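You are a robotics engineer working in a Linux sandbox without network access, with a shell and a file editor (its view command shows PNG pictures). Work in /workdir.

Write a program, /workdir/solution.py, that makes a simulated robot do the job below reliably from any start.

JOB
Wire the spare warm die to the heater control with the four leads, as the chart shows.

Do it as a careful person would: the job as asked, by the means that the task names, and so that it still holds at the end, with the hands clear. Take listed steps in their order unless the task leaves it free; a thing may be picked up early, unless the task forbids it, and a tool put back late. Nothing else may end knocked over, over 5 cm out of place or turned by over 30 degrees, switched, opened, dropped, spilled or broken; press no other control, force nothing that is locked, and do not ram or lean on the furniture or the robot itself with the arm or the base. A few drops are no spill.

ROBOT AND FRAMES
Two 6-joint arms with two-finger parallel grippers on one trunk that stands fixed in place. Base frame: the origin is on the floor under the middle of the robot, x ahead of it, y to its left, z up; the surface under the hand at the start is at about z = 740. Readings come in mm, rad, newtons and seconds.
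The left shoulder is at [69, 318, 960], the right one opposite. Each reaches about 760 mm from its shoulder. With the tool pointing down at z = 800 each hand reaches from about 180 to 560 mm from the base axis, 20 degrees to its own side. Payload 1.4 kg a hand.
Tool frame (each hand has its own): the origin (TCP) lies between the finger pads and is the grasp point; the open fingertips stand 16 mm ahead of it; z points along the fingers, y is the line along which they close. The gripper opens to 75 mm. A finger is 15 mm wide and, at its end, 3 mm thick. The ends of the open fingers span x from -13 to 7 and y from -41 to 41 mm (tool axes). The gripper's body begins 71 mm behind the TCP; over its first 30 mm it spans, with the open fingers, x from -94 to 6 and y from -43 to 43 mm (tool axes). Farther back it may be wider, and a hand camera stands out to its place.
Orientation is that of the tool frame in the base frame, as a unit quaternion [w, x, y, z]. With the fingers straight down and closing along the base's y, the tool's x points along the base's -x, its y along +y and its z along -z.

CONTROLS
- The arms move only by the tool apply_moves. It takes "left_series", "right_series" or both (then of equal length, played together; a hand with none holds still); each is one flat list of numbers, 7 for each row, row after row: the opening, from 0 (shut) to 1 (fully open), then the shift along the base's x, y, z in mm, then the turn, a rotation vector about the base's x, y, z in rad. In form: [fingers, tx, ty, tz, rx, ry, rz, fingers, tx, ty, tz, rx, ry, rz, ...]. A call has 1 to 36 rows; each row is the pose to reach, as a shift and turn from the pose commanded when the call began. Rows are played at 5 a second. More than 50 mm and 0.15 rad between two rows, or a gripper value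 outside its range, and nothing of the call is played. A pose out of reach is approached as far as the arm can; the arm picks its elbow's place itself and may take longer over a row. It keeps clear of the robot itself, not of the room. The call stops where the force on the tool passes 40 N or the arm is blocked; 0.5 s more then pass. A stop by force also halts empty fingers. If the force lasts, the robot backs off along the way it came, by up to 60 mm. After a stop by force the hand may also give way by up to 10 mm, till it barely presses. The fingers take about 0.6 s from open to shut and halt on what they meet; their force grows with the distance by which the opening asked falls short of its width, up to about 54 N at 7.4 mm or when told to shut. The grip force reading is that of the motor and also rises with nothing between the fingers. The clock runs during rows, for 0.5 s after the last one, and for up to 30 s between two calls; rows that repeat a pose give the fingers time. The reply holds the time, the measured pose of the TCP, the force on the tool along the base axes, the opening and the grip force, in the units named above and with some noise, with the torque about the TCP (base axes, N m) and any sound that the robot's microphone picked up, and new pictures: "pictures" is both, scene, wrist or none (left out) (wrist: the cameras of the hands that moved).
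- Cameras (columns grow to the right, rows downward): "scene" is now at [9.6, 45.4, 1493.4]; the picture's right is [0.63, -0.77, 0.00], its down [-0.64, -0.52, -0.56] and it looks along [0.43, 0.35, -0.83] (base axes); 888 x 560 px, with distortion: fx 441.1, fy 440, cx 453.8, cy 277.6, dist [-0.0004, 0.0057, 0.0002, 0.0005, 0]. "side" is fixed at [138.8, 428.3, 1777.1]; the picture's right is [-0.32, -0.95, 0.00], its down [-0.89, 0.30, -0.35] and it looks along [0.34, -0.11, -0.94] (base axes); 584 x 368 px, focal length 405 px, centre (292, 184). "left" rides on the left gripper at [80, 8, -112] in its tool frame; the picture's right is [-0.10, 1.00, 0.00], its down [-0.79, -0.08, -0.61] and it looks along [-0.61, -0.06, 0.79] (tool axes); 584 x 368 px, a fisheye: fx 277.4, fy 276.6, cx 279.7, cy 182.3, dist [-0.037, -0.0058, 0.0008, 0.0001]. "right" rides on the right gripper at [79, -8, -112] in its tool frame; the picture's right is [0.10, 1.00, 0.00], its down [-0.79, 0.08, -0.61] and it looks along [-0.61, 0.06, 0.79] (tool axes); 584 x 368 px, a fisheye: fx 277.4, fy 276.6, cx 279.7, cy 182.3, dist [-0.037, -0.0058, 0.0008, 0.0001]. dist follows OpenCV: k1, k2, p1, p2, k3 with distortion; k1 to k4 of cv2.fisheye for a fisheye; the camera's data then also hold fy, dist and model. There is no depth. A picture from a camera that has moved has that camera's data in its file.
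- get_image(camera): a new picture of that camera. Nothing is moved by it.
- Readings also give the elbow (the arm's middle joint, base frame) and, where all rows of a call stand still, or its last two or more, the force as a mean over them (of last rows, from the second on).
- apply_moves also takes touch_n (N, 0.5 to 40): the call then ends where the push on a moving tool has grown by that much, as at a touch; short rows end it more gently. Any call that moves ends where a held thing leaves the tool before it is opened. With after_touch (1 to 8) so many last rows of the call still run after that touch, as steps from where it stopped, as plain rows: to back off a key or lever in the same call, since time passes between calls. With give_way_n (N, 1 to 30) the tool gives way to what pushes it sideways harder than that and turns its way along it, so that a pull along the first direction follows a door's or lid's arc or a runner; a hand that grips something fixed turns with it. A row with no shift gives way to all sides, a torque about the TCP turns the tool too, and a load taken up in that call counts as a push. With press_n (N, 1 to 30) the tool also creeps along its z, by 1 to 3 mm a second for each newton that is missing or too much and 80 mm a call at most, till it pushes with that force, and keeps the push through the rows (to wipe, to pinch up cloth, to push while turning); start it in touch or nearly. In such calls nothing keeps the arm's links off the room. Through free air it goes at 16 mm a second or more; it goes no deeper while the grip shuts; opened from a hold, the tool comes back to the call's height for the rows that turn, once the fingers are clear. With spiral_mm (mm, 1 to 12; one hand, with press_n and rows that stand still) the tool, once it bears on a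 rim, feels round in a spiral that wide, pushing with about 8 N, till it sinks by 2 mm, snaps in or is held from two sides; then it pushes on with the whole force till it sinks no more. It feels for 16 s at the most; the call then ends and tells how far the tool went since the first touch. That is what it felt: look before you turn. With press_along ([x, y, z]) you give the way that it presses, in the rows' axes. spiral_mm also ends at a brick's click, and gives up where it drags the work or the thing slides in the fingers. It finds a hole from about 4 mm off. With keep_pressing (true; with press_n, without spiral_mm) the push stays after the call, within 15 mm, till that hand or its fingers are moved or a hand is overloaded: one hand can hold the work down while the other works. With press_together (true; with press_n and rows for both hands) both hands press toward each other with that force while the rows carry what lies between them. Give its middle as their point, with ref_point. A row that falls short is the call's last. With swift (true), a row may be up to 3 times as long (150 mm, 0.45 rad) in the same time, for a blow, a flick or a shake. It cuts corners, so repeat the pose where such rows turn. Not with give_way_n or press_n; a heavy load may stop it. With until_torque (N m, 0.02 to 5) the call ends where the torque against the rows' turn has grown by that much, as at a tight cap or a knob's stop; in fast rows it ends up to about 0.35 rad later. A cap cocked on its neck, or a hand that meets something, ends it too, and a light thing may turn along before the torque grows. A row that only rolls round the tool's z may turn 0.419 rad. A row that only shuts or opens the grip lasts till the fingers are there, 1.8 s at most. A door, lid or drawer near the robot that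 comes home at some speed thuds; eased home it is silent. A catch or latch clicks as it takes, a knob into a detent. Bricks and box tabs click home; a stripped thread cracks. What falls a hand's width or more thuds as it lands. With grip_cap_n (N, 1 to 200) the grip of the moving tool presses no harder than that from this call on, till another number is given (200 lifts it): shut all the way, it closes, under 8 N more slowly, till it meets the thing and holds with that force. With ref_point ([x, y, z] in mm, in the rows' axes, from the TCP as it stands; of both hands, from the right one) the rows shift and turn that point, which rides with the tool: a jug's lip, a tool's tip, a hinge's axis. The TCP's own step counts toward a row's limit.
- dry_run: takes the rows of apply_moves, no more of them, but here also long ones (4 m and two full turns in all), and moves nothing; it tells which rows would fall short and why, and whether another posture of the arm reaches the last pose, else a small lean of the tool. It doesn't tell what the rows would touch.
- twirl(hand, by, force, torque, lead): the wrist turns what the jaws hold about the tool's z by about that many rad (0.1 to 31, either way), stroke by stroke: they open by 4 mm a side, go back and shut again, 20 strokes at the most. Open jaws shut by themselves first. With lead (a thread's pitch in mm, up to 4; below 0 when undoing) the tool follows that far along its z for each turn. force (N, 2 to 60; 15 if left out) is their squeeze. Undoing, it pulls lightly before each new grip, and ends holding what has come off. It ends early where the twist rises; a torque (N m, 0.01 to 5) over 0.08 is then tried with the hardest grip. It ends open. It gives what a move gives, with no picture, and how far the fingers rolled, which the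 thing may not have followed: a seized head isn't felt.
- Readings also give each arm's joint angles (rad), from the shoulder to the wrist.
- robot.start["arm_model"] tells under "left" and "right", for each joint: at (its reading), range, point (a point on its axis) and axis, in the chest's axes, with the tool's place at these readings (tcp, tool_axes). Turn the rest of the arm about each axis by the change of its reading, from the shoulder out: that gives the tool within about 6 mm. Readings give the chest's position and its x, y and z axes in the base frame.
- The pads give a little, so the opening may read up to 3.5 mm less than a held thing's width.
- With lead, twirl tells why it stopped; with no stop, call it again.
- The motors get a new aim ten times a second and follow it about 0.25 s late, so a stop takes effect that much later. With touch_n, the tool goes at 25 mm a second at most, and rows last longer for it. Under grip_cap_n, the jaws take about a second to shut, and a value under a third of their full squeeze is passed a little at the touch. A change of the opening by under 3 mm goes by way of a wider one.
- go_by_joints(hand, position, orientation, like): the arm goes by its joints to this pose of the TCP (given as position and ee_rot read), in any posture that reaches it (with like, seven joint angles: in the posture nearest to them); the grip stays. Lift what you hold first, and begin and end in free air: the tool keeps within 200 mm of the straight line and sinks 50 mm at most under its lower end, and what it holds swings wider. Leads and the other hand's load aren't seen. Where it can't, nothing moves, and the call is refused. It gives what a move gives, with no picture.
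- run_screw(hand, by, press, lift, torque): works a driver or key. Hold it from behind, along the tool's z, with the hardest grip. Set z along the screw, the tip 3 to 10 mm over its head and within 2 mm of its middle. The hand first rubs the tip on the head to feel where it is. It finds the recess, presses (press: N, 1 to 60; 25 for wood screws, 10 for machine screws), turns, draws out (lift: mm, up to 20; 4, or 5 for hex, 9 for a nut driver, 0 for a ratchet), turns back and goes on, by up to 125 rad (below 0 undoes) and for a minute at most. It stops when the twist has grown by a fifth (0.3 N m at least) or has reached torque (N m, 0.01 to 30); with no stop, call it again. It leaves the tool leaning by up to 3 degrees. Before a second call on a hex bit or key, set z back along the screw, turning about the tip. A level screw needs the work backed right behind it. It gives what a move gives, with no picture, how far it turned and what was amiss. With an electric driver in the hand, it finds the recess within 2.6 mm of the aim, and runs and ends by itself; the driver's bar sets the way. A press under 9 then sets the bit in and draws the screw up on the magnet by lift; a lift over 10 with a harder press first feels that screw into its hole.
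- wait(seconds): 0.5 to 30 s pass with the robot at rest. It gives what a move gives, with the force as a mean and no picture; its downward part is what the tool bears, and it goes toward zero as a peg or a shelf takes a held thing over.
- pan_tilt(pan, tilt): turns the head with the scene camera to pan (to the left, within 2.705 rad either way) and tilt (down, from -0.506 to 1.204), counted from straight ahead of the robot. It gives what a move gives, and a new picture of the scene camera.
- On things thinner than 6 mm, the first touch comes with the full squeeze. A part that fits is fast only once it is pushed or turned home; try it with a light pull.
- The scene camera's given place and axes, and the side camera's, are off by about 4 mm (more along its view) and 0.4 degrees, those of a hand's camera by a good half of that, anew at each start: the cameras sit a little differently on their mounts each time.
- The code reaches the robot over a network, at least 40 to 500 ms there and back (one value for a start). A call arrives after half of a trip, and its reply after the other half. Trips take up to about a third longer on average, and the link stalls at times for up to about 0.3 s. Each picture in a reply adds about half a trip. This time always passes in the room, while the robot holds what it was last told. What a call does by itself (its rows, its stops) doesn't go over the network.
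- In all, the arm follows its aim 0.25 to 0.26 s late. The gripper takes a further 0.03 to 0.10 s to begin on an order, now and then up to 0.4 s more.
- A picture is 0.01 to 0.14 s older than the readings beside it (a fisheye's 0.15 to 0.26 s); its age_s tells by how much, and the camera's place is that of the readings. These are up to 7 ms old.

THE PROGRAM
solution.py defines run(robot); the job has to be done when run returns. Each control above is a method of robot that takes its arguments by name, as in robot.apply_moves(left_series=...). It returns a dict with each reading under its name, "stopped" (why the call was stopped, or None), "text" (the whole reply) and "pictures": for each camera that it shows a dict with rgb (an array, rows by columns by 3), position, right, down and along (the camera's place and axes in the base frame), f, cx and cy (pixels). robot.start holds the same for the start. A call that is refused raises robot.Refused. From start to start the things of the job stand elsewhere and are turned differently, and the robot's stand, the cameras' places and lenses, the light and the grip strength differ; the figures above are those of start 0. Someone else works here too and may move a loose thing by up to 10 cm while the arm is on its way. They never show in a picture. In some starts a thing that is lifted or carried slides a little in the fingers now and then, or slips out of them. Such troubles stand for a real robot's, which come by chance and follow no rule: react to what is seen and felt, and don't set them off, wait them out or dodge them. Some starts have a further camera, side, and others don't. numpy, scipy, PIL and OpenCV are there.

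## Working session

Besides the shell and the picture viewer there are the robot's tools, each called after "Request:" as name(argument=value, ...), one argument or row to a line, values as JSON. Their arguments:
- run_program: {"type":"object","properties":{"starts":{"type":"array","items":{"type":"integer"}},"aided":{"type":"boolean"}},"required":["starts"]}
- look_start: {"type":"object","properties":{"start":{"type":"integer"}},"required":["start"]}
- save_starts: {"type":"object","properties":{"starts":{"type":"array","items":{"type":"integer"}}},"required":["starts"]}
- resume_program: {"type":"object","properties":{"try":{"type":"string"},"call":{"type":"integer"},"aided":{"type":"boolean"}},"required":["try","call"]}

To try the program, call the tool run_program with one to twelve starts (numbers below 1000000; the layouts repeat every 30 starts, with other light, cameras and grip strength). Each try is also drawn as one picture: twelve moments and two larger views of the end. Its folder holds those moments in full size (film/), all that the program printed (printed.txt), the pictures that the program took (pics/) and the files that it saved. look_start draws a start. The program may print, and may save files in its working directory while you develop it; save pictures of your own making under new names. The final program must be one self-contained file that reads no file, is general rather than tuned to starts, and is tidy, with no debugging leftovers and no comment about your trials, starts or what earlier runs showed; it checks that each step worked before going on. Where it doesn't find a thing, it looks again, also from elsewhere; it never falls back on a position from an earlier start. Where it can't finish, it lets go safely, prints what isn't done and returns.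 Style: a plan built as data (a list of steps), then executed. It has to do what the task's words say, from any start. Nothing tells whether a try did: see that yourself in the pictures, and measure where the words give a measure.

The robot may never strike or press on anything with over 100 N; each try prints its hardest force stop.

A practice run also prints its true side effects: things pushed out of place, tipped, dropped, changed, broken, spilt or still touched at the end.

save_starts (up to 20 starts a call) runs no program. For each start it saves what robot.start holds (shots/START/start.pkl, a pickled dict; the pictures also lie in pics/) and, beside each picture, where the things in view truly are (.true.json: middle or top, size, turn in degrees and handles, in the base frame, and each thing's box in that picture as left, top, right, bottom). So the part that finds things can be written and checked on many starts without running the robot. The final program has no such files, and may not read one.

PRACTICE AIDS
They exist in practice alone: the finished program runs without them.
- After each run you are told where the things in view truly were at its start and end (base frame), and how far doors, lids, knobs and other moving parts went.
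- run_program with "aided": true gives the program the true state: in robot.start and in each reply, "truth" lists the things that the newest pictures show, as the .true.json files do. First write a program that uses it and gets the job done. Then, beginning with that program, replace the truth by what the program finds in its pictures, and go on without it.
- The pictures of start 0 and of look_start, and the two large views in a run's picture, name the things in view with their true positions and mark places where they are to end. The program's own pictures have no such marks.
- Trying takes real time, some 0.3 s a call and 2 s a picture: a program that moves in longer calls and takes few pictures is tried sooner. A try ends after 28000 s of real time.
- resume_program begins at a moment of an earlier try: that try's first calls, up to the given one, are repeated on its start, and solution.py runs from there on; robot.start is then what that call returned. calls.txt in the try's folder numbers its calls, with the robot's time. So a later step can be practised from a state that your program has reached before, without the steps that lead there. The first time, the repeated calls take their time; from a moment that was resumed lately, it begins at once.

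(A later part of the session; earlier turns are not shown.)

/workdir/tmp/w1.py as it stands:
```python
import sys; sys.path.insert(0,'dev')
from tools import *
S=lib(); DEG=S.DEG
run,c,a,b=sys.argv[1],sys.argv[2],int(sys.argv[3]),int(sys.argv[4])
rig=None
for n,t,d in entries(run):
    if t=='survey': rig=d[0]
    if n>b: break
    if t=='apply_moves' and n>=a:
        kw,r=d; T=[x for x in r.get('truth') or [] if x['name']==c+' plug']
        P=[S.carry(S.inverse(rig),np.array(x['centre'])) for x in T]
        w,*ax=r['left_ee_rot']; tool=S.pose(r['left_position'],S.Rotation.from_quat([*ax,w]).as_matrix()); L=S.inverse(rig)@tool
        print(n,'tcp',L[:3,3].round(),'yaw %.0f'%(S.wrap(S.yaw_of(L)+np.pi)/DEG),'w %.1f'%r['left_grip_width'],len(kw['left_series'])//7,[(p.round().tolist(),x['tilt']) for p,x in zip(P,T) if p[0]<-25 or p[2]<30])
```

Request:
run_program(
  starts=[165,166,174,169,153,175,178,179,155,163,156,157],
  aided=true,
)

```text
start 165: the program ran to its end; ended at 1259 s after 644 calls; force stops 0; side effects: none; picture: runs/041_start165/film.png
truly, at the start (base frame, mm): red lead middle [341.0, 284.0, 746.0]; red plug middle [236.0, 496.0, 747.0], turned 148.0 degrees; red plug middle [477.0, 81.0, 747.0], turned 125.0 degrees; orange lead middle [398.0, 112.0, 743.0]; orange plug middle [197.0, 242.0, 747.0], turned 169.0 degrees; orange plug middle [599.0, -17.0, 747.0], turned -63.0 degrees; green lead middle [346.0, 286.0, 743.0]; green plug middle [158.0, 450.0, 747.0], turned 129.0 degrees; green plug middle [534.0, 121.0, 747.0], turned -38.0 degrees; blue lead middle [380.0, 170.0, 744.0]; blue plug middle [220.0, 363.0, 747.0], turned 98.0 degrees; blue plug middle [533.0, -28.0, 747.0], turned -51.0 degrees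; wiring chart middle [687.0, 336.0, 903.0], turned -54.0 degrees
truly, at the end (base frame, mm): red lead middle [331.0, 210.0, 760.0]; red plug middle [286.0, 385.0, 785.0], turned -45.0 degrees; red plug middle [521.0, 150.0, 785.0], turned -85.0 degrees; orange lead middle [304.0, 263.0, 774.0]; orange plug middle [320.0, 350.0, 785.0], turned -44.0 degrees; orange plug middle [452.0, 218.0, 785.0], turned 139.0 degrees; green lead middle [379.0, 144.0, 762.0]; green plug middle [361.0, 324.0, 785.0], turned -123.0 degrees; green plug middle [562.0, 124.0, 785.0], turned -147.0 degrees; blue lead middle [348.0, 146.0, 762.0]; blue plug middle [395.0, 291.0, 785.0], turned -146.0 degrees; blue plug middle [494.0, 192.0, 785.0], turned 178.0 degrees
All four leads are plugged in as the chart shows. calls 644 cpu 54

start 166: the program ran to its end; ended at 1394 s after 766 calls; force stops 1, the hardest at 40 N; side effects: none; picture: runs/041_start166/film.png
truly, at the start (base frame, mm): red lead middle [460.0, 100.0, 743.0]; red plug middle [308.0, 285.0, 747.0], turned 167.0 degrees; red plug middle [614.0, -83.0, 747.0], turned -97.0 degrees; orange lead middle [298.0, 181.0, 743.0]; orange plug middle [179.0, 389.0, 747.0], turned 147.0 degrees; orange plug middle [418.0, -27.0, 747.0], turned -99.0 degrees; green lead middle [320.0, 340.0, 743.0]; green plug middle [207.0, 562.0, 747.0], turned -106.0 degrees; green plug middle [477.0, 141.0, 747.0], turned 155.0 degrees; blue lead middle [454.0, 200.0, 743.0]; blue plug middle [279.0, 382.0, 747.0], turned -49.0 degrees; blue plug middle [610.0, 8.0, 747.0], turned 144.0 degrees; wiring chart middle [629.0, 394.0, 903.0], turned -44.0 degrees; fuse carton middle [325.0, 792.0, 757.0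], turned -39.0 degrees
truly, at the end (base frame, mm): red lead middle [367.0, 239.0, 773.0]; red plug middle [286.0, 385.0, 785.0], turned -45.0 degrees; red plug middle [520.0, 150.0, 784.0], turned -153.0 degrees; orange lead middle [300.0, 202.0, 761.0]; orange plug middle [320.0, 351.0, 785.0], turned 154.0 degrees; orange plug middle [453.0, 218.0, 785.0], turned 113.0 degrees; green lead middle [395.0, 164.0, 763.0]; green plug middle [361.0, 324.0, 785.0], turned 144.0 degrees; green plug middle [562.0, 123.0, 785.0], turned 65.0 degrees; blue lead middle [419.0, 203.0, 777.0]; blue plug middle [494.0, 192.0, 785.0], turned -45.0 degrees; blue plug middle [393.0, 288.0, 785.0], turned 124.0 degrees
All four leads are plugged in as the chart shows. calls 766 cpu 60

start 174: the program ran to its end; ended at 1077 s after 551 calls; force stops 0; side effects: none; picture: runs/041_start174/film.png
truly, at the start (base frame, mm): red lead middle [452.0, 140.0, 743.0]; red plug middle [254.0, 274.0, 747.0], turned -17.0 degrees; red plug middle [652.0, 7.0, 747.0], turned -80.0 degrees; orange lead middle [335.0, 50.0, 743.0]; orange plug middle [197.0, 246.0, 747.0], turned 152.0 degrees; orange plug middle [475.0, -145.0, 747.0], turned -93.0 degrees; green lead middle [359.0, 314.0, 743.0]; green plug middle [196.0, 504.0, 747.0], turned 132.0 degrees; green plug middle [535.0, 137.0, 747.0], turned -46.0 degrees; blue lead middle [347.0, 146.0, 743.0]; blue plug middle [197.0, 344.0, 747.0], turned -108.0 degrees; blue plug middle [517.0, -40.0, 747.0], turned -112.0 degrees; wiring chart middle [516.0, 469.0, 903.0], turned -46.0 degrees
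truly, at the end (base frame, mm): red lead middle [337.0, 205.0, 761.0]; red plug middle [286.0, 385.0, 785.0], turned -47.0 degrees; red plug middle [521.0, 150.0, 785.0], turned -126.0 degrees; orange lead middle [332.0, 186.0, 771.0]; orange plug middle [320.0, 351.0, 786.0], turned -25.0 degrees; orange plug middle [453.0, 218.0, 785.0], turned -67.0 degrees; green lead middle [398.0, 137.0, 762.0]; green plug middle [562.0, 124.0, 785.0], turned 119.0 degrees; green plug middle [361.0, 324.0, 785.0], turned 46.0 degrees; blue lead middle [344.0, 155.0, 762.0]; blue plug middle [395.0, 291.0, 785.0], turned -85.0 degrees; blue plug middle [494.0, 192.0, 785.0], turned -97.0 degrees
All four leads are plugged in as the chart shows. calls 551 cpu 51

start 169: the program ran to its end; ended at 1180 s after 672 calls; force stops 0; side effects: none; picture: runs/041_start169/film.png
truly, at the start (base frame, mm): red lead middle [544.0, 41.0, 743.0]; red plug middle [367.0, 201.0, 747.0], turned 155.0 degrees; red plug middle [728.0, -111.0, 747.0], turned -57.0 degrees; orange lead middle [346.0, 50.0, 743.0]; orange plug middle [190.0, 232.0, 747.0], turned 158.0 degrees; orange plug middle [503.0, -131.0, 747.0], turned -88.0 degrees; green lead middle [507.0, 131.0, 745.0]; green plug middle [346.0, 317.0, 747.0], turned 118.0 degrees; green plug middle [649.0, -72.0, 747.0], turned -49.0 degrees; blue lead middle [406.0, 229.0, 743.0]; blue plug middle [221.0, 396.0, 747.0], turned 113.0 degrees; blue plug middle [589.0, 60.0, 747.0], turned -24.0 degrees; wiring chart middle [645.0, 397.0, 903.0], turned -51.0 degrees
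truly, at the end (base frame, mm): red lead middle [408.0, 142.0, 771.0]; red plug middle [357.0, 314.0, 785.0], turned 135.0 degrees; red plug middle [591.0, 80.0, 785.0], turned -45.0 degrees; orange lead middle [374.0, 129.0, 762.0]; orange plug middle [391.0, 281.0, 785.0], turned -67.0 degrees; orange plug middle [524.0, 148.0, 785.0], turned 73.0 degrees; green lead middle [440.0, 85.0, 762.0]; green plug middle [432.0, 254.0, 785.0], turned -120.0 degrees; green plug middle [633.0, 53.0, 785.0], turned 136.0 degrees; blue lead middle [401.0, 112.0, 759.0]; blue plug middle [466.0, 220.0, 785.0], turned -53.0 degrees; blue plug middle [564.0, 120.0, 785.0], turned 145.0 degrees
All four leads are plugged in as the chart shows. calls 672 cpu 52

start 153: the program ran to its end; ended at 823 s after 460 calls; force stops 0; side effects: none; picture: runs/041_start153/film.png
truly, at the start (base frame, mm): red lead middle [374.0, 188.0, 743.0]; red plug middle [212.0, 365.0, 747.0], turned 171.0 degrees; red plug middle [537.0, 13.0, 747.0], turned -94.0 degrees; orange lead middle [393.0, -8.0, 743.0]; orange plug middle [238.0, 174.0, 747.0], turned 157.0 degrees; orange plug middle [550.0, -189.0, 747.0], turned -88.0 degrees; green lead middle [437.0, 236.0, 743.0]; green plug middle [274.0, 425.0, 747.0], turned 169.0 degrees; green plug middle [614.0, 59.0, 747.0], turned -46.0 degrees; blue lead middle [382.0, 74.0, 743.0]; blue plug middle [200.0, 246.0, 747.0], turned 114.0 degrees; blue plug middle [563.0, -99.0, 747.0], turned -25.0 degrees; wiring chart middle [611.0, 403.0, 903.0], turned -51.0 degrees
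truly, at the end (base frame, mm): red lead middle [411.0, 133.0, 758.0]; red plug middle [357.0, 314.0, 785.0], turned -67.0 degrees; red plug middle [592.0, 80.0, 785.0], turned 140.0 degrees; orange lead middle [379.0, 126.0, 760.0]; orange plug middle [391.0, 280.0, 785.0], turned 12.0 degrees; orange plug middle [524.0, 147.0, 785.0], turned -163.0 degrees; green lead middle [451.0, 74.0, 761.0]; green plug middle [432.0, 254.0, 785.0], turned -161.0 degrees; green plug middle [633.0, 53.0, 785.0], turned 136.0 degrees; blue lead middle [410.0, 88.0, 761.0]; blue plug middle [466.0, 220.0, 785.0], turned -55.0 degrees; blue plug middle [565.0, 121.0, 785.0], turned 177.0 degrees
All four leads are plugged in as the chart shows. calls 460 cpu 46

start 175: the program ran to its end; ended at 896 s after 485 calls; force stops 0; side effects: none; picture: runs/041_start175/film.png
truly, at the start (base frame, mm): red lead middle [488.0, 132.0, 743.0]; red plug middle [296.0, 275.0, 747.0], turned -179.0 degrees; red plug middle [681.0, -10.0, 747.0], turned -83.0 degrees; orange lead middle [512.0, 19.0, 743.0]; orange plug middle [341.0, 188.0, 747.0], turned -82.0 degrees; orange plug middle [686.0, -147.0, 747.0], turned 154.0 degrees; green lead middle [414.0, 241.0, 744.0]; green plug middle [275.0, 449.0, 747.0], turned -54.0 degrees; green plug middle [556.0, 36.0, 747.0], turned -4.0 degrees; blue lead middle [418.0, 84.0, 743.0]; blue plug middle [244.0, 262.0, 747.0], turned 114.0 degrees; blue plug middle [592.0, -94.0, 747.0], turned -32.0 degrees
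truly, at the end (base frame, mm): red lead middle [408.0, 133.0, 763.0]; red plug middle [357.0, 314.0, 785.0], turned -136.0 degrees; red plug middle [591.0, 80.0, 785.0], turned 135.0 degrees; orange lead middle [382.0, 145.0, 760.0]; orange plug middle [391.0, 280.0, 785.0], turned 79.0 degrees; orange plug middle [524.0, 147.0, 785.0], turned -154.0 degrees; green lead middle [439.0, 102.0, 764.0]; green plug middle [432.0, 254.0, 785.0], turned 148.0 degrees; green plug middle [632.0, 53.0, 785.0], turned -45.0 degrees; blue lead middle [421.0, 73.0, 763.0]; blue plug middle [466.0, 220.0, 785.0], turned -18.0 degrees; blue plug middle [565.0, 121.0, 785.0], turned -158.0 degrees
All four leads are plugged in as the chart shows. calls 485 cpu 46

start 178: the program ran to its end; ended at 834 s after 486 calls; force stops 0; side effects: none; picture: runs/041_start178/film.png
truly, at the start (base frame, mm): red lead middle [558.0, 108.0, 743.0]; red plug middle [389.0, 278.0, 747.0], turned 173.0 degrees; red plug middle [728.0, -61.0, 747.0], turned -92.0 degrees; orange lead middle [445.0, -47.0, 743.0]; orange plug middle [294.0, 140.0, 747.0], turned 156.0 degrees; orange plug middle [596.0, -233.0, 747.0], turned -90.0 degrees; green lead middle [401.0, 266.0, 743.0]; green plug middle [262.0, 475.0, 747.0], turned -176.0 degrees; green plug middle [567.0, 78.0, 747.0], turned -107.0 degrees; blue lead middle [366.0, 108.0, 743.0]; blue plug middle [202.0, 297.0, 747.0], turned 109.0 degrees; blue plug middle [529.0, -81.0, 747.0], turned -30.0 degrees; wiring chart middle [651.0, 351.0, 903.0], turned -48.0 degrees
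truly, at the end (base frame, mm): red lead middle [407.0, 131.0, 762.0]; red plug middle [357.0, 314.0, 785.0], turned -97.0 degrees; red plug middle [592.0, 80.0, 785.0], turned 138.0 degrees; orange lead middle [379.0, 126.0, 760.0]; orange plug middle [391.0, 280.0, 785.0], turned -143.0 degrees; orange plug middle [524.0, 148.0, 785.0], turned -98.0 degrees; green lead middle [439.0, 103.0, 766.0]; green plug middle [432.0, 254.0, 785.0], turned -72.0 degrees; green plug middle [633.0, 53.0, 785.0], turned -45.0 degrees; blue lead middle [410.0, 88.0, 762.0]; blue plug middle [466.0, 220.0, 785.0], turned -48.0 degrees; blue plug middle [565.0, 121.0, 785.0], turned -150.0 degrees
All four leads are plugged in as the chart shows. calls 486 cpu 44

start 179: the program ran to its end; ended at 850 s after 447 calls; force stops 0; side effects: none; picture: runs/041_start179/film.png
truly, at the start (base frame, mm): red lead middle [513.0, 76.0, 743.0]; red plug middle [331.0, 233.0, 747.0], turned -57.0 degrees; red plug middle [705.0, -68.0, 747.0], turned 163.0 degrees; orange lead middle [355.0, 41.0, 743.0]; orange plug middle [208.0, 230.0, 747.0], turned 155.0 degrees; orange plug middle [503.0, -148.0, 747.0], turned -91.0 degrees; green lead middle [444.0, 161.0, 743.0]; green plug middle [251.0, 319.0, 747.0], turned 107.0 degrees; green plug middle [637.0, 2.0, 747.0], turned -35.0 degrees; blue lead middle [325.0, 219.0, 745.0]; blue plug middle [203.0, 435.0, 747.0], turned -175.0 degrees; blue plug middle [481.0, 20.0, 747.0], turned 144.0 degrees; wiring chart middle [644.0, 357.0, 903.0], turned -42.0 degrees
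truly, at the end (base frame, mm): red lead middle [405.0, 156.0, 771.0]; red plug middle [357.0, 314.0, 785.0], turned -48.0 degrees; red plug middle [591.0, 80.0, 785.0], turned 122.0 degrees; orange lead middle [373.0, 129.0, 763.0]; orange plug middle [391.0, 281.0, 785.0], turned -66.0 degrees; orange plug middle [524.0, 148.0, 785.0], turned -77.0 degrees; green lead middle [448.0, 77.0, 759.0]; green plug middle [432.0, 254.0, 785.0], turned -109.0 degrees; green plug middle [633.0, 53.0, 785.0], turned 136.0 degrees; blue lead middle [412.0, 89.0, 764.0]; blue plug middle [466.0, 220.0, 785.0], turned -32.0 degrees; blue plug middle [565.0, 121.0, 785.0], turned -82.0 degrees
All four leads are plugged in as the chart shows. calls 447 cpu 41

start 155: the program ran to its end; ended at 1103 s after 526 calls; force stops 0; side effects: none; picture: runs/041_start155/film.png
truly, at the start (base frame, mm): red lead middle [511.0, 229.0, 743.0]; red plug middle [515.0, 468.0, 747.0], turned 128.0 degrees; red plug middle [510.0, -11.0, 747.0], turned -138.0 degrees; orange lead middle [307.0, 335.0, 743.0]; orange plug middle [338.0, 572.0, 747.0], turned 110.0 degrees; orange plug middle [278.0, 97.0, 747.0], turned -136.0 degrees; green lead middle [458.0, 398.0, 743.0]; green plug middle [450.0, 648.0, 747.0], turned 80.0 degrees; green plug middle [465.0, 148.0, 747.0], turned -83.0 degrees; blue lead middle [414.0, 487.0, 743.0]; blue plug middle [443.0, 736.0, 747.0], turned 61.0 degrees; blue plug middle [384.0, 239.0, 747.0], turned -78.0 degrees
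truly, at the end (base frame, mm): red lead middle [441.0, 338.0, 759.0]; red plug middle [524.0, 519.0, 785.0], turned 110.0 degrees; red plug middle [525.0, 188.0, 785.0], turned 172.0 degrees; orange lead middle [406.0, 376.0, 760.0]; orange plug middle [524.0, 472.0, 784.0], turned 171.0 degrees; orange plug middle [524.0, 284.0, 785.0], turned -112.0 degrees; green lead middle [419.0, 281.0, 761.0]; green plug middle [535.0, 424.0, 785.0], turned -98.0 degrees; green plug middle [534.0, 140.0, 785.0], turned -101.0 degrees; blue lead middle [400.0, 309.0, 761.0]; blue plug middle [535.0, 376.0, 785.0], turned -125.0 degrees; blue plug middle [535.0, 236.0, 785.0], turned -165.0 degrees
All four leads are plugged in as the chart shows. calls 526 cpu 56

start 163: the program ran to its end; ended at 807 s after 470 calls; force stops 0; side effects: none; picture: runs/041_start163/film.png
truly, at the start (base frame, mm): red lead middle [437.0, 281.0, 743.0]; red plug middle [438.0, 521.0, 747.0], turned 128.0 degrees; red plug middle [438.0, 41.0, 747.0], turned -137.0 degrees; orange lead middle [314.0, 273.0, 743.0]; orange plug middle [338.0, 511.0, 747.0], turned 111.0 degrees; orange plug middle [291.0, 34.0, 747.0], turned -135.0 degrees; green lead middle [494.0, 444.0, 743.0]; green plug middle [472.0, 693.0, 747.0], turned 83.0 degrees; green plug middle [515.0, 195.0, 747.0], turned -80.0 degrees; blue lead middle [370.0, 368.0, 743.0]; blue plug middle [355.0, 618.0, 747.0], turned 71.0 degrees; blue plug middle [383.0, 119.0, 747.0], turned -68.0 degrees
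truly, at the end (base frame, mm): red lead middle [434.0, 350.0, 759.0]; red plug middle [525.0, 520.0, 785.0], turned 140.0 degrees; red plug middle [525.0, 188.0, 785.0], turned -143.0 degrees; orange lead middle [406.0, 371.0, 759.0]; orange plug middle [525.0, 472.0, 784.0], turned 162.0 degrees; orange plug middle [524.0, 284.0, 784.0], turned 171.0 degrees; green lead middle [425.0, 294.0, 762.0]; green plug middle [535.0, 424.0, 785.0], turned -96.0 degrees; green plug middle [535.0, 140.0, 785.0], turned -147.0 degrees; blue lead middle [402.0, 322.0, 761.0]; blue plug middle [535.0, 376.0, 785.0], turned -110.0 degrees; blue plug middle [535.0, 236.0, 785.0], turned 109.0 degrees
All four leads are plugged in as the chart shows. calls 470 cpu 45

start 156: the program ran to its end; ended at 666 s after 367 calls; force stops 0; side effects: none; picture: runs/041_start156/film.png
truly, at the start (base frame, mm): red lead middle [474.0, 293.0, 743.0]; red plug middle [517.0, 529.0, 747.0], turned 119.0 degrees; red plug middle [434.0, 56.0, 747.0], turned -147.0 degrees; orange lead middle [393.0, 191.0, 743.0]; orange plug middle [364.0, 428.0, 747.0], turned 124.0 degrees; orange plug middle [425.0, -47.0, 747.0], turned -122.0 degrees; green lead middle [513.0, 393.0, 743.0]; green plug middle [538.0, 642.0, 747.0], turned 124.0 degrees; green plug middle [517.0, 143.0, 747.0], turned 113.0 degrees; blue lead middle [511.0, 485.0, 744.0]; blue plug middle [506.0, 736.0, 747.0], turned 103.0 degrees; blue plug middle [526.0, 236.0, 747.0], turned -53.0 degrees
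truly, at the end (base frame, mm): red lead middle [434.0, 346.0, 759.0]; red plug middle [524.0, 519.0, 784.0], turned -146.0 degrees; red plug middle [525.0, 188.0, 785.0], turned 150.0 degrees; orange lead middle [405.0, 368.0, 764.0]; orange plug middle [524.0, 473.0, 785.0], turned 135.0 degrees; orange plug middle [524.0, 284.0, 785.0], turned 142.0 degrees; green lead middle [421.0, 293.0, 761.0]; green plug middle [535.0, 424.0, 785.0], turned -140.0 degrees; green plug middle [535.0, 140.0, 785.0], turned -97.0 degrees; blue lead middle [399.0, 311.0, 762.0]; blue plug middle [535.0, 376.0, 785.0], turned 125.0 degrees; blue plug middle [535.0, 236.0, 785.0], turned -124.0 degrees
All four leads are plugged in as the chart shows. calls 367 cpu 42

start 157: the program ran to its end; ended at 869 s after 489 calls; force stops 0; side effects: none; picture: runs/041_start157/film.png
truly, at the start (base frame, mm): red lead middle [422.0, 266.0, 743.0]; red plug middle [440.0, 504.0, 747.0], turned 121.0 degrees; red plug middle [405.0, 26.0, 747.0], turned -141.0 degrees; orange lead middle [469.0, 165.0, 743.0]; orange plug middle [515.0, 400.0, 747.0], turned 104.0 degrees; orange plug middle [424.0, -71.0, 747.0], turned -140.0 degrees; green lead middle [509.0, 273.0, 744.0]; green plug middle [525.0, 521.0, 747.0], turned -96.0 degrees; green plug middle [478.0, 23.0, 747.0], turned 38.0 degrees; blue lead middle [407.0, 426.0, 743.0]; blue plug middle [421.0, 676.0, 747.0], turned 64.0 degrees; blue plug middle [390.0, 177.0, 747.0], turned -75.0 degrees
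truly, at the end (base frame, mm): red lead middle [431.0, 353.0, 765.0]; red plug middle [525.0, 520.0, 785.0], turned 96.0 degrees; red plug middle [525.0, 188.0, 784.0], turned -164.0 degrees; orange lead middle [459.0, 318.0, 763.0]; orange plug middle [525.0, 471.0, 785.0], turned 92.0 degrees; orange plug middle [524.0, 284.0, 784.0], turned -4.0 degrees; green lead middle [430.0, 286.0, 761.0]; green plug middle [535.0, 424.0, 785.0], turned -91.0 degrees; green plug middle [535.0, 140.0, 785.0], turned 103.0 degrees; blue lead middle [399.0, 304.0, 762.0]; blue plug middle [535.0, 376.0, 785.0], turned 133.0 degrees; blue plug middle [535.0, 236.0, 785.0], turned 178.0 degrees
All four leads are plugged in as the chart shows. calls 489 cpu 62
```

```bash
cd /workdir; python3 dev/sum.py 041 | sed 's/[0-9]*:risk[0-9]* //g' | cut -c1-1500; grep "gap T2" runs/041_start166/debug.txt | tr '\n' ' '; python3 tmp/w1.py 041_start166 blue 0 2000 | tail -30
```

```text
041_start153 34:M g 52:C g 70:M g 91:P g>D roll-25 * 128:C g 151:P g>T1 * 187:P r>H1 * 219:P r>C roll-10 * 258:P b>B * 304:M b 325:P b>T2 * 361:M o 366:<<there is no room for the hand at the orange lead>> 366:C o 387:P o>A * 429:P o>H2 * 460:<<All four leads are plugged in as the chart shows.>>

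041_start155 35:M r 54:P r>C * 86:C r 93:<<the red lead is not properly in the fingers>> 100:C r 112:SLIP 112:<<the arm did not get where it was sent>> 119:M r 136:P r>H1 * 169:M g 187:P g>T1 * 238:C g 279:P g>D * 364:P b>T2 * 414:P b>B * 455:P o>A * 493:P o>H2 * 526:<<All four leads are plugged in as the chart shows.>>

041_start156 34:M g 69:P g>D * 109:P g>T1 * 151:P b>T2 * 192:P b>B * 229:P r>H1 * 262:P r>C * 301:P o>A * 337:P o>H2 * 367:<<All four leads are plugged in as the chart shows.>>

041_start157 35:M g 73:C g 90:M g 107:P g>T1 * 141:P g>D * 190:C o 210:P o>A * 262:P o>H2 * 299:P r>C * 340:M r 377:P r>H1 * 408:P b>B * 448:P b>T2 * 489:<<All four leads are plugged in as the chart shows.>>

041_start163 35:M g 53:P g>T1 * 85:M g 107:P g>D 173:<<the green plug did not go into D>> 184:P g>D * 229:P r>C * 267:P r>H1 * 302:P b>B * 347:P b>T2 * 393:P o>H2 * 432:P o>A * 470:<<All four leads are plugged in as the chart shows.>>

041_start165 32:M g 49:P g>D * 94:C g 138:M g 190:M g 237:<<Could not plug in the green lead: it is put off>> 237:C r 260:P r>H1 roll20 rr rr * 294:C r 313:P r>C * 350:P g>T1 * 387:M b 408:P b>B * 451:P b>T2 * 495:P o>A * 532:C o 585:P o>H2 roll10 * 644:<<All four leads are plugged in as the chart shows.>>

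041_start166 34:P g>T1 * 70:M g 92:P g>D * 142:M b 162:M b 170:STOP  stopped in row 1 (left hand): the force on the tool passed  186:M b 208:P b>B * 245:C b 249:<<the blue lead is not where it was>> 254:C b 280:<<the blue lead is not properly in the fingers>> 287:C b 294:<<the blue lead is not properly in the fingers>> 301:<<Could not plug in the blue lead: it is put off>> 301:C r 323:P r>C * 366:C r 418:C r 442:P r>H1 roll20 * 488:M b 509:P b>T2 569:<<the blue plug sticks in T2>> 618:HEARD  pop 631:P o>A * 673:C o 696:P o>H2 * 728:P b>B * 766:<<All four leads are plugged in as the chart shows.>>

041_start169 33:C g 52:C g 72:P g>D roll-15 * 107:C g 126:P g>T1 * 171:P b>B * 227:P b>T2 * 268:C r 280:HEARD  pop 289:P r>H1 * 322:C r 340:C r 360:P r>C roll-5 * 444:HEARD  pop 452:<<the plug does not go home in T2>> 456:P b>T2 * 499:C g 517:P g>T1 * 579:P o>A * 619:M o 641:P o>H2 * 672:<<All four leads are plugged in as the chart shows.>>

041_start174 33:M g 50:C g 67:M g 104:P g>D * 138:M g 160:P g>T1 * 195:C r 216:P r>C * 260:C r 283:P r>H1 roll20 * 313:P b>B * 358:P b>T2 * 398:P o>A * 439:<<Could not plug in the orange lead: it is put off>> 439:C o 496:M o 518:P o>H2 roll5 * 551:<<All four leads are plugged in as the chart shows.>>

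041_start175 33:P g>T1 * 68:P g>D roll-20 * 112:C r 134:P r>H1 * 167:C r 187:P r>C roll-10 * 226:C o 234:<<the orange lead is not properly in the fingers>> 242:C o 263:P o>A * 301:C o 324:P o>H2 * 359:P b>B * 412:M b 419:<<the blue lead is not properly in the fingers>> 426:C b 446:P b>T2 * 485:<<All four leads are plugged in as the chart shows.>>

041_start178 33:M g 52:P g>T1 * 84:P g>D roll-20 * 128:C r 137:SLIP 137:<<the arm did not get where it was sent>> 144:C r 157:<<the arm did not get where it was sent>> 166:P r>H1 * 198:C r 220:P r>C roll-10 * 289:P b>B * 337:M b 357:P b>T2 * 393:C o 414:P o>A * 455:P o>H2 * 486:<<All four leads are plugged in as the chart shows.>>

041_start179 34:C g 53:P g>D roll-20 * 90:M g 116:P g>T1 * 153:M r 177:C r 201:P r>C roll-5 * 240:P r>H1 * 270:P b>B * 318:P b>T2 * 356:P o>A * 396:M o 417:P o>H2 * 447:<<All four leads are plugged in as the chart shows.>>

[576] gap T2 4.0 -0.0 1.13 [603] gap T2 3.4 -1.2 1.23 [631] gap T2 3.4 -1.3 1.18 [673] gap T2 3.6 -1.2 1.19 [696] gap T2 3.6 -1.3 1.21 [728] gap T2 3.5 -1.3 1.19 [766] gap T2 3.6 -1.2 1.19 Traceback (most recent call last):
    m, n = a.shape[-2:]
    ^^^^
ValueError: not enough values to unpack (expected 2, got 0)

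During handling of the above exception, another exception occurred:

Traceback (most recent call last):
  File "/workdir/tmp/w1.py", line 11, in <module>
    P=[S.carry(S.inverse(rig),np.array(x['centre'])) for x in T]
               ~~~~~~~~~^^^^^
numpy.linalg.LinAlgError: 0-dimensional array given. Array must be at least two-dimensional
```

```bash
cd /workdir; awk -F'[][]' '$2>=509 && $2<=632' runs/041_start166/debug.txt | grep -v "fits\|trail" | cut -c1-170 | grep -v "gap [^T]\|gap T1"; python3 dev/maps.py 041_start166 480 770 4 -a
```

```text
[509] survey {'red': (0, 43), 'orange': (1, 53), 'green': (0, 38), 'blue': (1, 41)}
[509]   PLUG blue [-152. -193.  -87.] -> T2 style 37 0 0  (0.0, 0.0)
[512]      plug seen [-3.5  3.4  2. ] 1 1.2 1.0
[513]      plug seen [ 0.1 -1.2  1.8] 0 1.07 1.0
[515]      down [-1.4 -0.6 -0.3]
[516]      shut 13.0
[516]      refit [ 0.1 -0.5  1.2] hold [-12.6   0.5   7.8] 0.87
[516]      held roll 0
[528]      refit [ 1.8  0.2 -0.7] hold [-14.4   0.3   8.5] 0.95
[531]       push 0 [-33.5   2.   -2.8] [-0.8  0.9] ([369.0, 268.0, 782.0], 90)
[532]       push 3 [-29.3   3.4  -0.1] [-2.   2.6] ([372.0, 272.0, 785.0], 91)
[533]       push 3 [-27.1   0.3   0.3] [-4.1  2.6] ([376.0, 272.0, 785.0], 90)
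[534]       push 3 [-23.4   0.3  -0.1] [-4.2  2.5] ([379.0, 274.0, 785.0], 91)
[535]       push 3 [-20.4   0.1  -0.2] [-4.4  2.5] ([381.0, 276.0, 785.0], 90)
[536]       push 3 [-18.8   0.3  -0.1] [-4.4  2.5] ([382.0, 277.0, 785.0], 90)
[537]       push 3 [-18.3   0.2  -0.4] [-4.4  2.5] ([382.0, 278.0, 785.0], 90)
[538]       push 6 [-12.7   0.3   0.2] [-4.4  2.5] ([386.0, 281.0, 785.0], 91)
[539]       push 4 [-11.8   0.3  -0.5] [-4.4  2.5] ([386.0, 282.0, 785.0], 90)
[540]       push 7 [-10.8   0.6  -0.1] [-4.4  2.5] ([387.0, 283.0, 785.0], 90)
[541]       push 10 [-9.7  0.5 -0.3] [-4.4  2.5] ([388.0, 284.0, 785.0], 90)
[542]       push 13 [-4.5  0.8  0.5] [-4.4  2.5] ([392.0, 287.0, 785.0], 90)
[543]       push 11 [-2.8  0.5 -0. ] [-4.4  2.5] ([392.0, 288.0, 785.0], 90)
[544]       push 11 [-2.6  0.4 -0.1] [-4.4  2.5] ([393.0, 288.0, 785.0], 90)
[545]       push 14 [-2.6  0.8  0.2] [-4.4  2.5] ([393.0, 288.0, 785.0], 89)
[546]       push 0 [-3.1 -0.5  0.6] [0. 0.] ([393.0, 288.0, 785.0], 90)
[546]      REGRIP 4.0
[548]       push 0 [-0.7 -0.2 -0.1] [0. 0.] ([393.0, 288.0, 785.0], 90)
[550]       push 6 [ 0.4  0.7 -0.9] [0. 0.] ([392.0, 288.0, 785.0], 90)
[551]       push 9 [ 0.8  1.  -0.8] [0. 0.] ([392.0, 288.0, 785.0], 90)
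[552]       push 12 [ 0.8  1.3 -0.7] [0. 0.] ([392.0, 288.0, 785.0], 90)
[553]       push 15 [ 1.3  1.3 -0.9] [0. 0.] ([393.0, 289.0, 785.0], 90)
[554]       push 18 [ 1.9  1.4 -0.9] [0. 0.] ([393.0, 289.0, 785.0], 90)
[555]       push 0 [ 0.4 -0.2 -0.7] [0. 0.] ([393.0, 289.0, 785.0], 89)
[555]      REGRIP 0.6245319895624277
[557]       push 0 [ 2.3 -1.8  0.4] [0. 0.] ([393.0, 288.0, 785.0], 90)
[559]       push 6 [ 2.8 -0.3  0.2] [0. 0.] ([393.0, 288.0, 785.0], 90)
[560]       push 9 [ 2.9 -0.1  0.2] [0. 0.] ([393.0, 288.0, 785.0], 90)
[561]       push 12 [3.  0.3 0.1] [0. 0.] ([393.0, 288.0, 785.0], 90)
[562]       push 15 [ 3.4  0.5 -0. ] [0. 0.] ([393.0, 288.0, 785.0], 90)
[563]       push 18 [ 4.7  0.8 -0.1] [0. 0.] ([394.0, 289.0, 785.0], 90)
[564]       push 21 [ 4.8  1.2 -0. ] [0. 0.] ([394.0, 289.0, 785.0], 90)
[565]       push 24 [ 5.   1.1 -0.3] [0. 0.] ([394.0, 289.0, 785.0], 90)
[566]       push 0 [ 1.3 -1.9  0.2] [0. 0.] ([393.0, 288.0, 785.0], 89)
[569] PRINT Setback: the blue plug sticks in T2
[573] survey {'red': (0, 38), 'orange': (1, 51), 'green': (0, 45), 'blue': (1, 28)}
[576] gap T2 4.0 -0.0 1.13
[580]      shut 12.8
[581]       push 0 [-2.6  1.1 -0.1] [0. 0.] ([392.0, 288.0, 785.0], 90)
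[582]       push 3 [-2.5  1.3 -0. ] [0. 0.] ([392.0, 288.0, 785.0], 90)
[583]       push 6 [-2.5  1.5 -0.2] [0. 0.] ([392.0, 288.0, 785.0], 90)
[584]       push 9 [-2.2  1.6 -0.2] [0. 0.] ([392.0, 288.0, 785.0], 90)
[585]       push 12 [-2.1  1.6 -0.2] [0. 0.] ([393.0, 288.0, 785.0], 90)
[586]       push 15 [-1.4  2.1 -0.2] [0. 0.] ([393.0, 289.0, 785.0], 90)
[587]       push 0 [-3.3 -0.2  0.3] [0. 0.] ([393.0, 288.0, 785.0], 90)
[587]      REGRIP 4.0
[589]       push 0 [-2.6 -0.2 -1. ] [0. 0.] ([393.0, 288.0, 785.0], 90)
[591]       push 6 [-1.1  1.2 -1.3] [0. 0.] ([393.0, 288.0, 785.0], 90)
[592]       push 9 [-1.1  1.4 -1.5] [0. 0.] ([393.0, 288.0, 785.0], 90)
[593]       push 12 [-0.7  1.6 -1.7] [0. 0.] ([393.0, 289.0, 785.0], 90)
[594]       push 15 [-0.6  2.  -1.6] [0. 0.] ([393.0, 289.0, 785.0], 90)
[595]       push 18 [-0.1  2.2 -1.5] [0. 0.] ([393.0, 289.0, 785.0], 90)
[596]       push 0 [-2.4  0.1 -1.3] [0. 0.] ([393.0, 288.0, 785.0], 89)
[603] survey {'red': (0, 39), 'orange': (1, 54), 'green': (0, 44), 'blue': (0, 28)}
[603] gap T2 3.4 -1.2 1.23
[603] UNPLUG B
[610]      shut 12.8
[611]       push 0 [-2.6 -0.5  0.3] [0. 0.] ([494.0, 191.0, 785.0], 91)
[612]       push -3 [-4.  -0.6 -0.2] [0. 0.] ([494.0, 191.0, 785.0], 91)
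[613]       push -6 [-4.8 -0.8 -0.2] [0. 0.] ([494.0, 191.0, 785.0], 91)
[614]       push -9 [-6.  -0.2 -0.7] [0. 0.] ([494.0, 191.0, 785.0], 91)
[615]       push -12 [-12.2  -0.1  -0.6] [0. 0.] ([489.0, 187.0, 785.0], 91)
[616]       push -6.0 [-12.3  -0.6  -0.1] [0. 0.] ([489.0, 186.0, 785.0], 91)
[617]       push -9.0 [-13.7   0.   -0.6] [0. 0.] ([488.0, 185.0, 785.0], 91)
[618]    .. heard: pop
[618]       push -12.0 [-72.7   6.5 -24.7] [0. 0.] ([439.0, 150.0, 766.0], 82)
[627] route risk 22.8
[631] survey {'red': (0, 39), 'orange': (1, 54), 'green': (0, 37), 'blue': (1, 40)}
[631] gap T2 3.4 -1.3 1.18
[631]   PLUG orange [-230. -202. -105.] -> A style 37 0 0  (0.0, 0.0)
```

View /workdir/tmp/a.png

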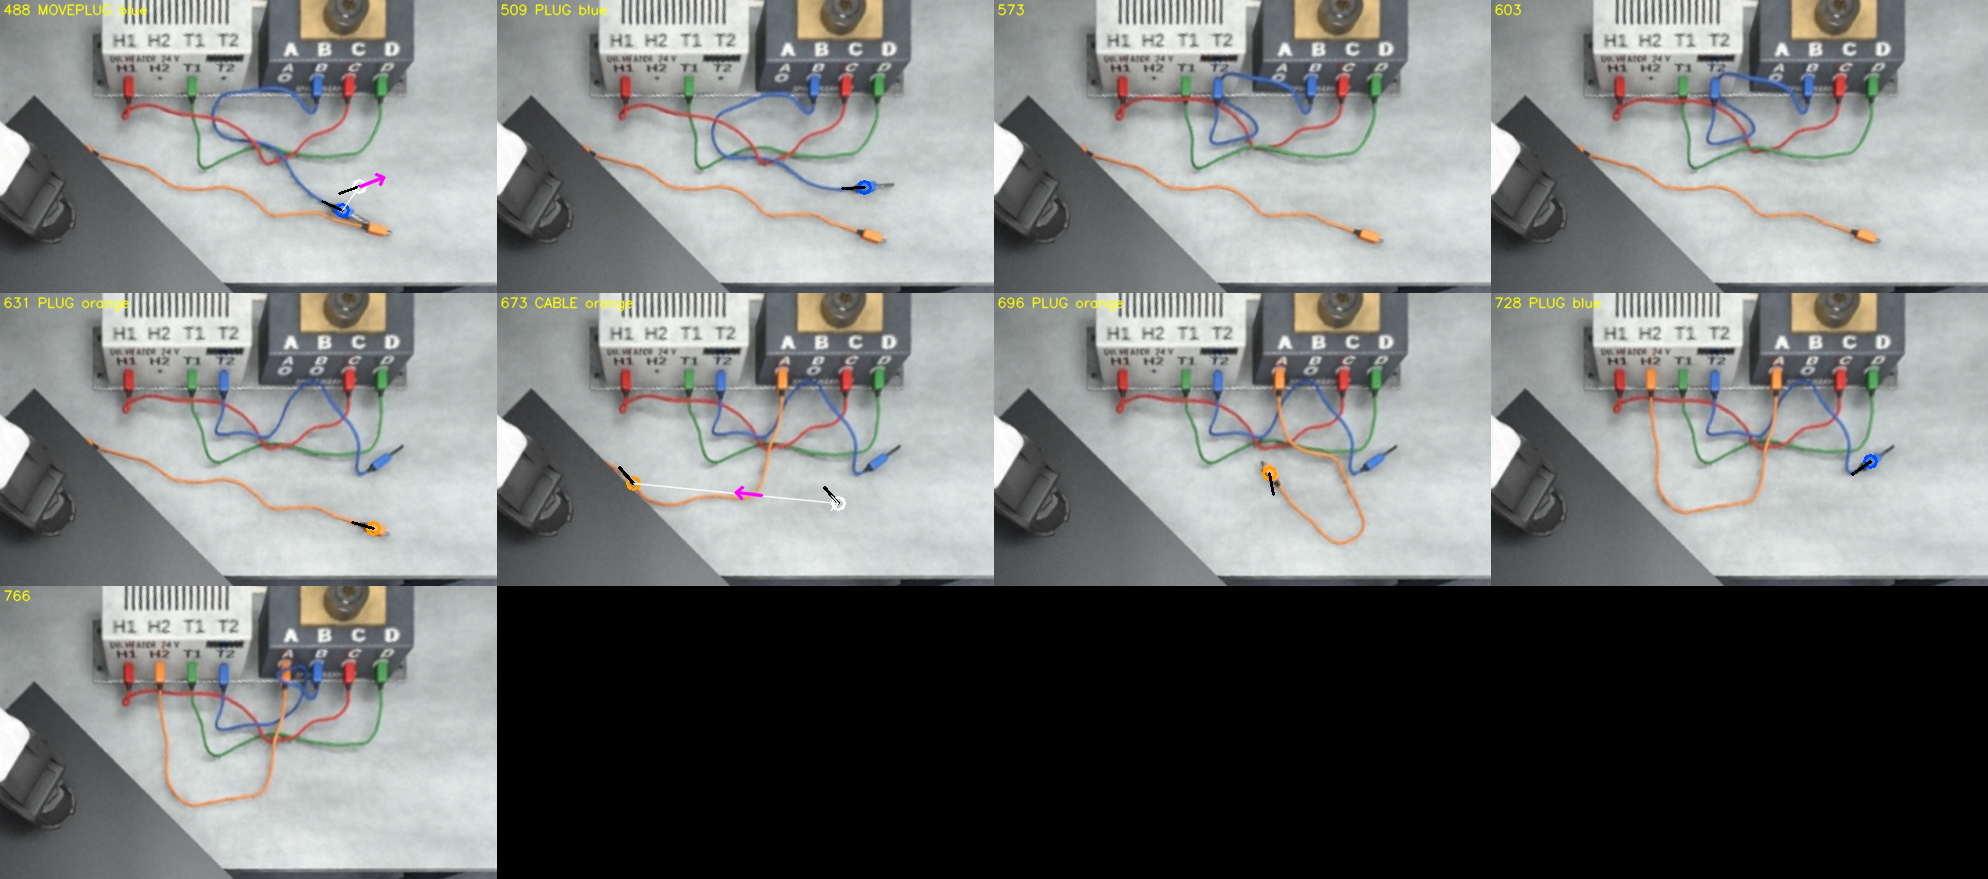

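```bash
cd /workdir; grep -l "sticks\|does not go home" runs/0[34]*/debug.txt | tr '\n' ' '; echo; awk -F'[][]' '$2>=268 && $2<=290 || $2>=395 && $2<=457' runs/041_start169/debug.txt | grep -v "fits\|seen" | cut -c1-150; grep "gap T[12]" runs/041_start169/debug.txt | tr '\n' ' '
```

```text
runs/033_start97/debug.txt runs/038_start148/debug.txt runs/041_start166/debug.txt runs/041_start169/debug.txt 
[268] survey {'red': (2, 41), 'orange': (2, 44), 'green': (0, 47), 'blue': (0, 45)}
[268] gap D -0.9 -4.7 1.27
[268] gap T1 2.0 -1.1 1.28
[268] gap T2 0.3 -1.6 1.22
[268] gap B 0.8 -3.7 1.26
[268]   CABLE red [-86.  -2.  78.] -> [-250.   90.   63.] expect [-151.   62.   -0.] [ -71. -238.  -82.] style 15 0 180  (0.76, 8.39, [398, 105]) plug
[275]      down [ 1.7  2.9 -0.3]
[276]      shut 2.5
[279]      trail 19
[280]    .. heard: pop
[280]      trail 39
[284] route risk 15.8
[287]    off [-44.   -2.3  -5.1]
[289] survey {'red': (2, 43), 'orange': (2, 47), 'green': (0, 48), 'blue': (0, 50)}
[289] gap D -1.2 -4.4 1.25
[289] gap T1 16.0 19.5 0.11
[289] gap T2 9.8 -1.9 1.29
[289] gap B 0.2 -3.6 1.24
[289]   PLUG red [-120.  134.   36.] -> H1 style 37 13 -12  (0.75, 0.0)
[395] survey {'red': (0, 43), 'orange': (2, 44), 'green': (1, 45), 'blue': (1, 47)}
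[395] gap C -0.9 -4.4 1.26
[395] gap H1 0.9 0.3 1.23
[395] gap D -1.2 -4.4 1.27
[395] gap B 0.8 -3.6 1.24
[398] gap T2 10.1 -0.1 1.29
[402]      shut 12.7
[403]       push 0 [-9.8 -0.9  0.1] [0. 0.] ([459.0, 214.0, 785.0], 90)
[404]       push 0 [-9.5 -0.7 -0.1] [0. 0.] ([459.0, 214.0, 785.0], 90)
[405]       push 3 [-8.7  0.6  0. ] [0. 0.] ([459.0, 214.0, 785.0], 90)
[406]       push 6 [-8.2  1.3 -0.1] [0. 0.] ([459.0, 214.0, 785.0], 90)
[407]       push 9 [-5.3  2.5  0.3] [0. 0.] ([461.0, 215.0, 785.0], 91)
[408]       push 9 [-2.5  2.5  0.3] [0. 0.] ([463.0, 217.0, 785.0], 91)
[409]       push 9 [-0.3  2.6  0.2] [0. 0.] ([465.0, 219.0, 785.0], 91)
[410]       push 9 [1.4 2.4 0.4] [0. 0.] ([466.0, 220.0, 785.0], 91)
[411]       push 9 [1.4 2.3 0.5] [0. 0.] ([466.0, 220.0, 785.0], 91)
[412]       push 12 [2.3 3.1 0.4] [0. 0.] ([466.0, 220.0, 785.0], 91)
[413]       push 15 [2.7 4.1 0.6] [0. 0.] ([466.0, 220.0, 785.0], 91)
[414]       push 0 [-0.5 -0.9 -0.2] [0. 0.] ([466.0, 220.0, 785.0], 91)
[414]      REGRIP 4.0
[416]       push 0 [ 0.5 -2.1 -1.8] [0. 0.] ([466.0, 220.0, 785.0], 91)
[418]       push 6 [ 3.6  1.6 -1.2] [0. 0.] ([466.0, 220.0, 785.0], 91)
[419]       push 6 [ 3.6  1.6 -1.3] [0. 0.] ([466.0, 220.0, 785.0], 91)
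[420]       push 9 [ 3.9  2.5 -1.4] [0. 0.] ([466.0, 220.0, 785.0], 91)
[421]       push 12 [ 4.9  3.2 -1.1] [0. 0.] ([466.0, 220.0, 785.0], 91)
[422]       push 15 [ 5.3  4.3 -1.1] [0. 0.] ([466.0, 220.0, 785.0], 91)
[423]       push 18 [ 5.8  4.8 -1. ] [0. 0.] ([466.0, 220.0, 785.0], 91)
[424]       push 0 [ 2.1 -0.8 -1.9] [0. 0.] ([466.0, 220.0, 785.0], 91)
[427] UNPLUG T2
[429] gap T2 1.0 -0.1 1.27
[433]      shut 12.7
[434]       push 0 [-1.7 -1.8  0.6] [0. 0.] ([466.0, 220.0, 785.0], 91)
[435]       push -0.0 [-1.9 -1.8  0.7] [0. 0.] ([466.0, 220.0, 785.0], 91)
[436]       push -3.0 [-3.3 -3.3  0.4] [0. 0.] ([466.0, 220.0, 785.0], 91)
[437]       push -6.0 [-4.2 -4.1  0.2] [0. 0.] ([466.0, 220.0, 784.0], 91)
[438]       push -9.0 [-5.4 -4.7 -0.4] [0. 0.] ([466.0, 220.0, 784.0], 91)
[439]       push -12.0 [-6.9 -5.8 -0.8] [0. 0.] ([465.0, 219.0, 784.0], 91)
[440]       push -6.0 [-5.4 -4.  -0.1] [0. 0.] ([465.0, 219.0, 784.0], 91)
[441]       push -9.0 [-6.4 -4.7 -0.3] [0. 0.] ([465.0, 219.0, 784.0], 91)
[442]       push -12.0 [-7.7 -5.7 -0.9] [0. 0.] ([465.0, 218.0, 784.0], 91)
[443]       push -15.0 [-15.1  -6.3  -1.1] [0. 0.] ([459.0, 213.0, 784.0], 91)
[444]    .. heard: pop
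[444]       push -7.5 [-50.1   2.9 -17.9] [0. 0.] ([426.0, 191.0, 769.0], 85)
[452] PRINT Setback: the plug does not go home in T2
[456] survey {'red': (0, 44), 'orange': (2, 50), 'green': (1, 45), 'blue': (1, 42)}
[456] gap C -0.8 -4.3 1.27
[456] gap H1 0.9 0.2 1.27
[456] gap D -1.4 -4.4 1.27
[456] gap B 0.7 -3.6 1.25
[456]   PLUG blue [-80.  66.  15.] -> T2 style 37 0 0  (0.0, 0.0)
[171] gap T1 1.9 -1.0 1.3 [227] gap T1 1.4 -1.2 1.28 [268] gap T1 2.0 -1.1 1.28 [268] gap T2 0.3 -1.6 1.22 [289] gap T1 16.0 19.5 0.11 [289] gap T2 9.8 -1.9 1.29 [398] gap T2 10.1 -0.1 1.29 [429] gap T2 1.0 -0.1 1.27 [492] gap T2 0.0 -1.7 1.22 [495] gap T1 35.5 0.1 0.0 [499] gap T2 0.2 -1.7 1.22 [517] gap T2 0.3 -1.6 1.21 [579] gap T1 1.3 -1.2 1.3 [579] gap T2 0.4 -1.7 1.22 [619] gap T1 1.4 -1.3 1.28 [619] gap T2 0.3 -1.8 1.22 [641] gap T1 0.8 -1.2 1.28 [641] gap T2 0.5 -1.7 1.22 [672] gap T1 0.9 -1.3 1.29 [672] gap T2 0.5 -1.7 1.23 
```

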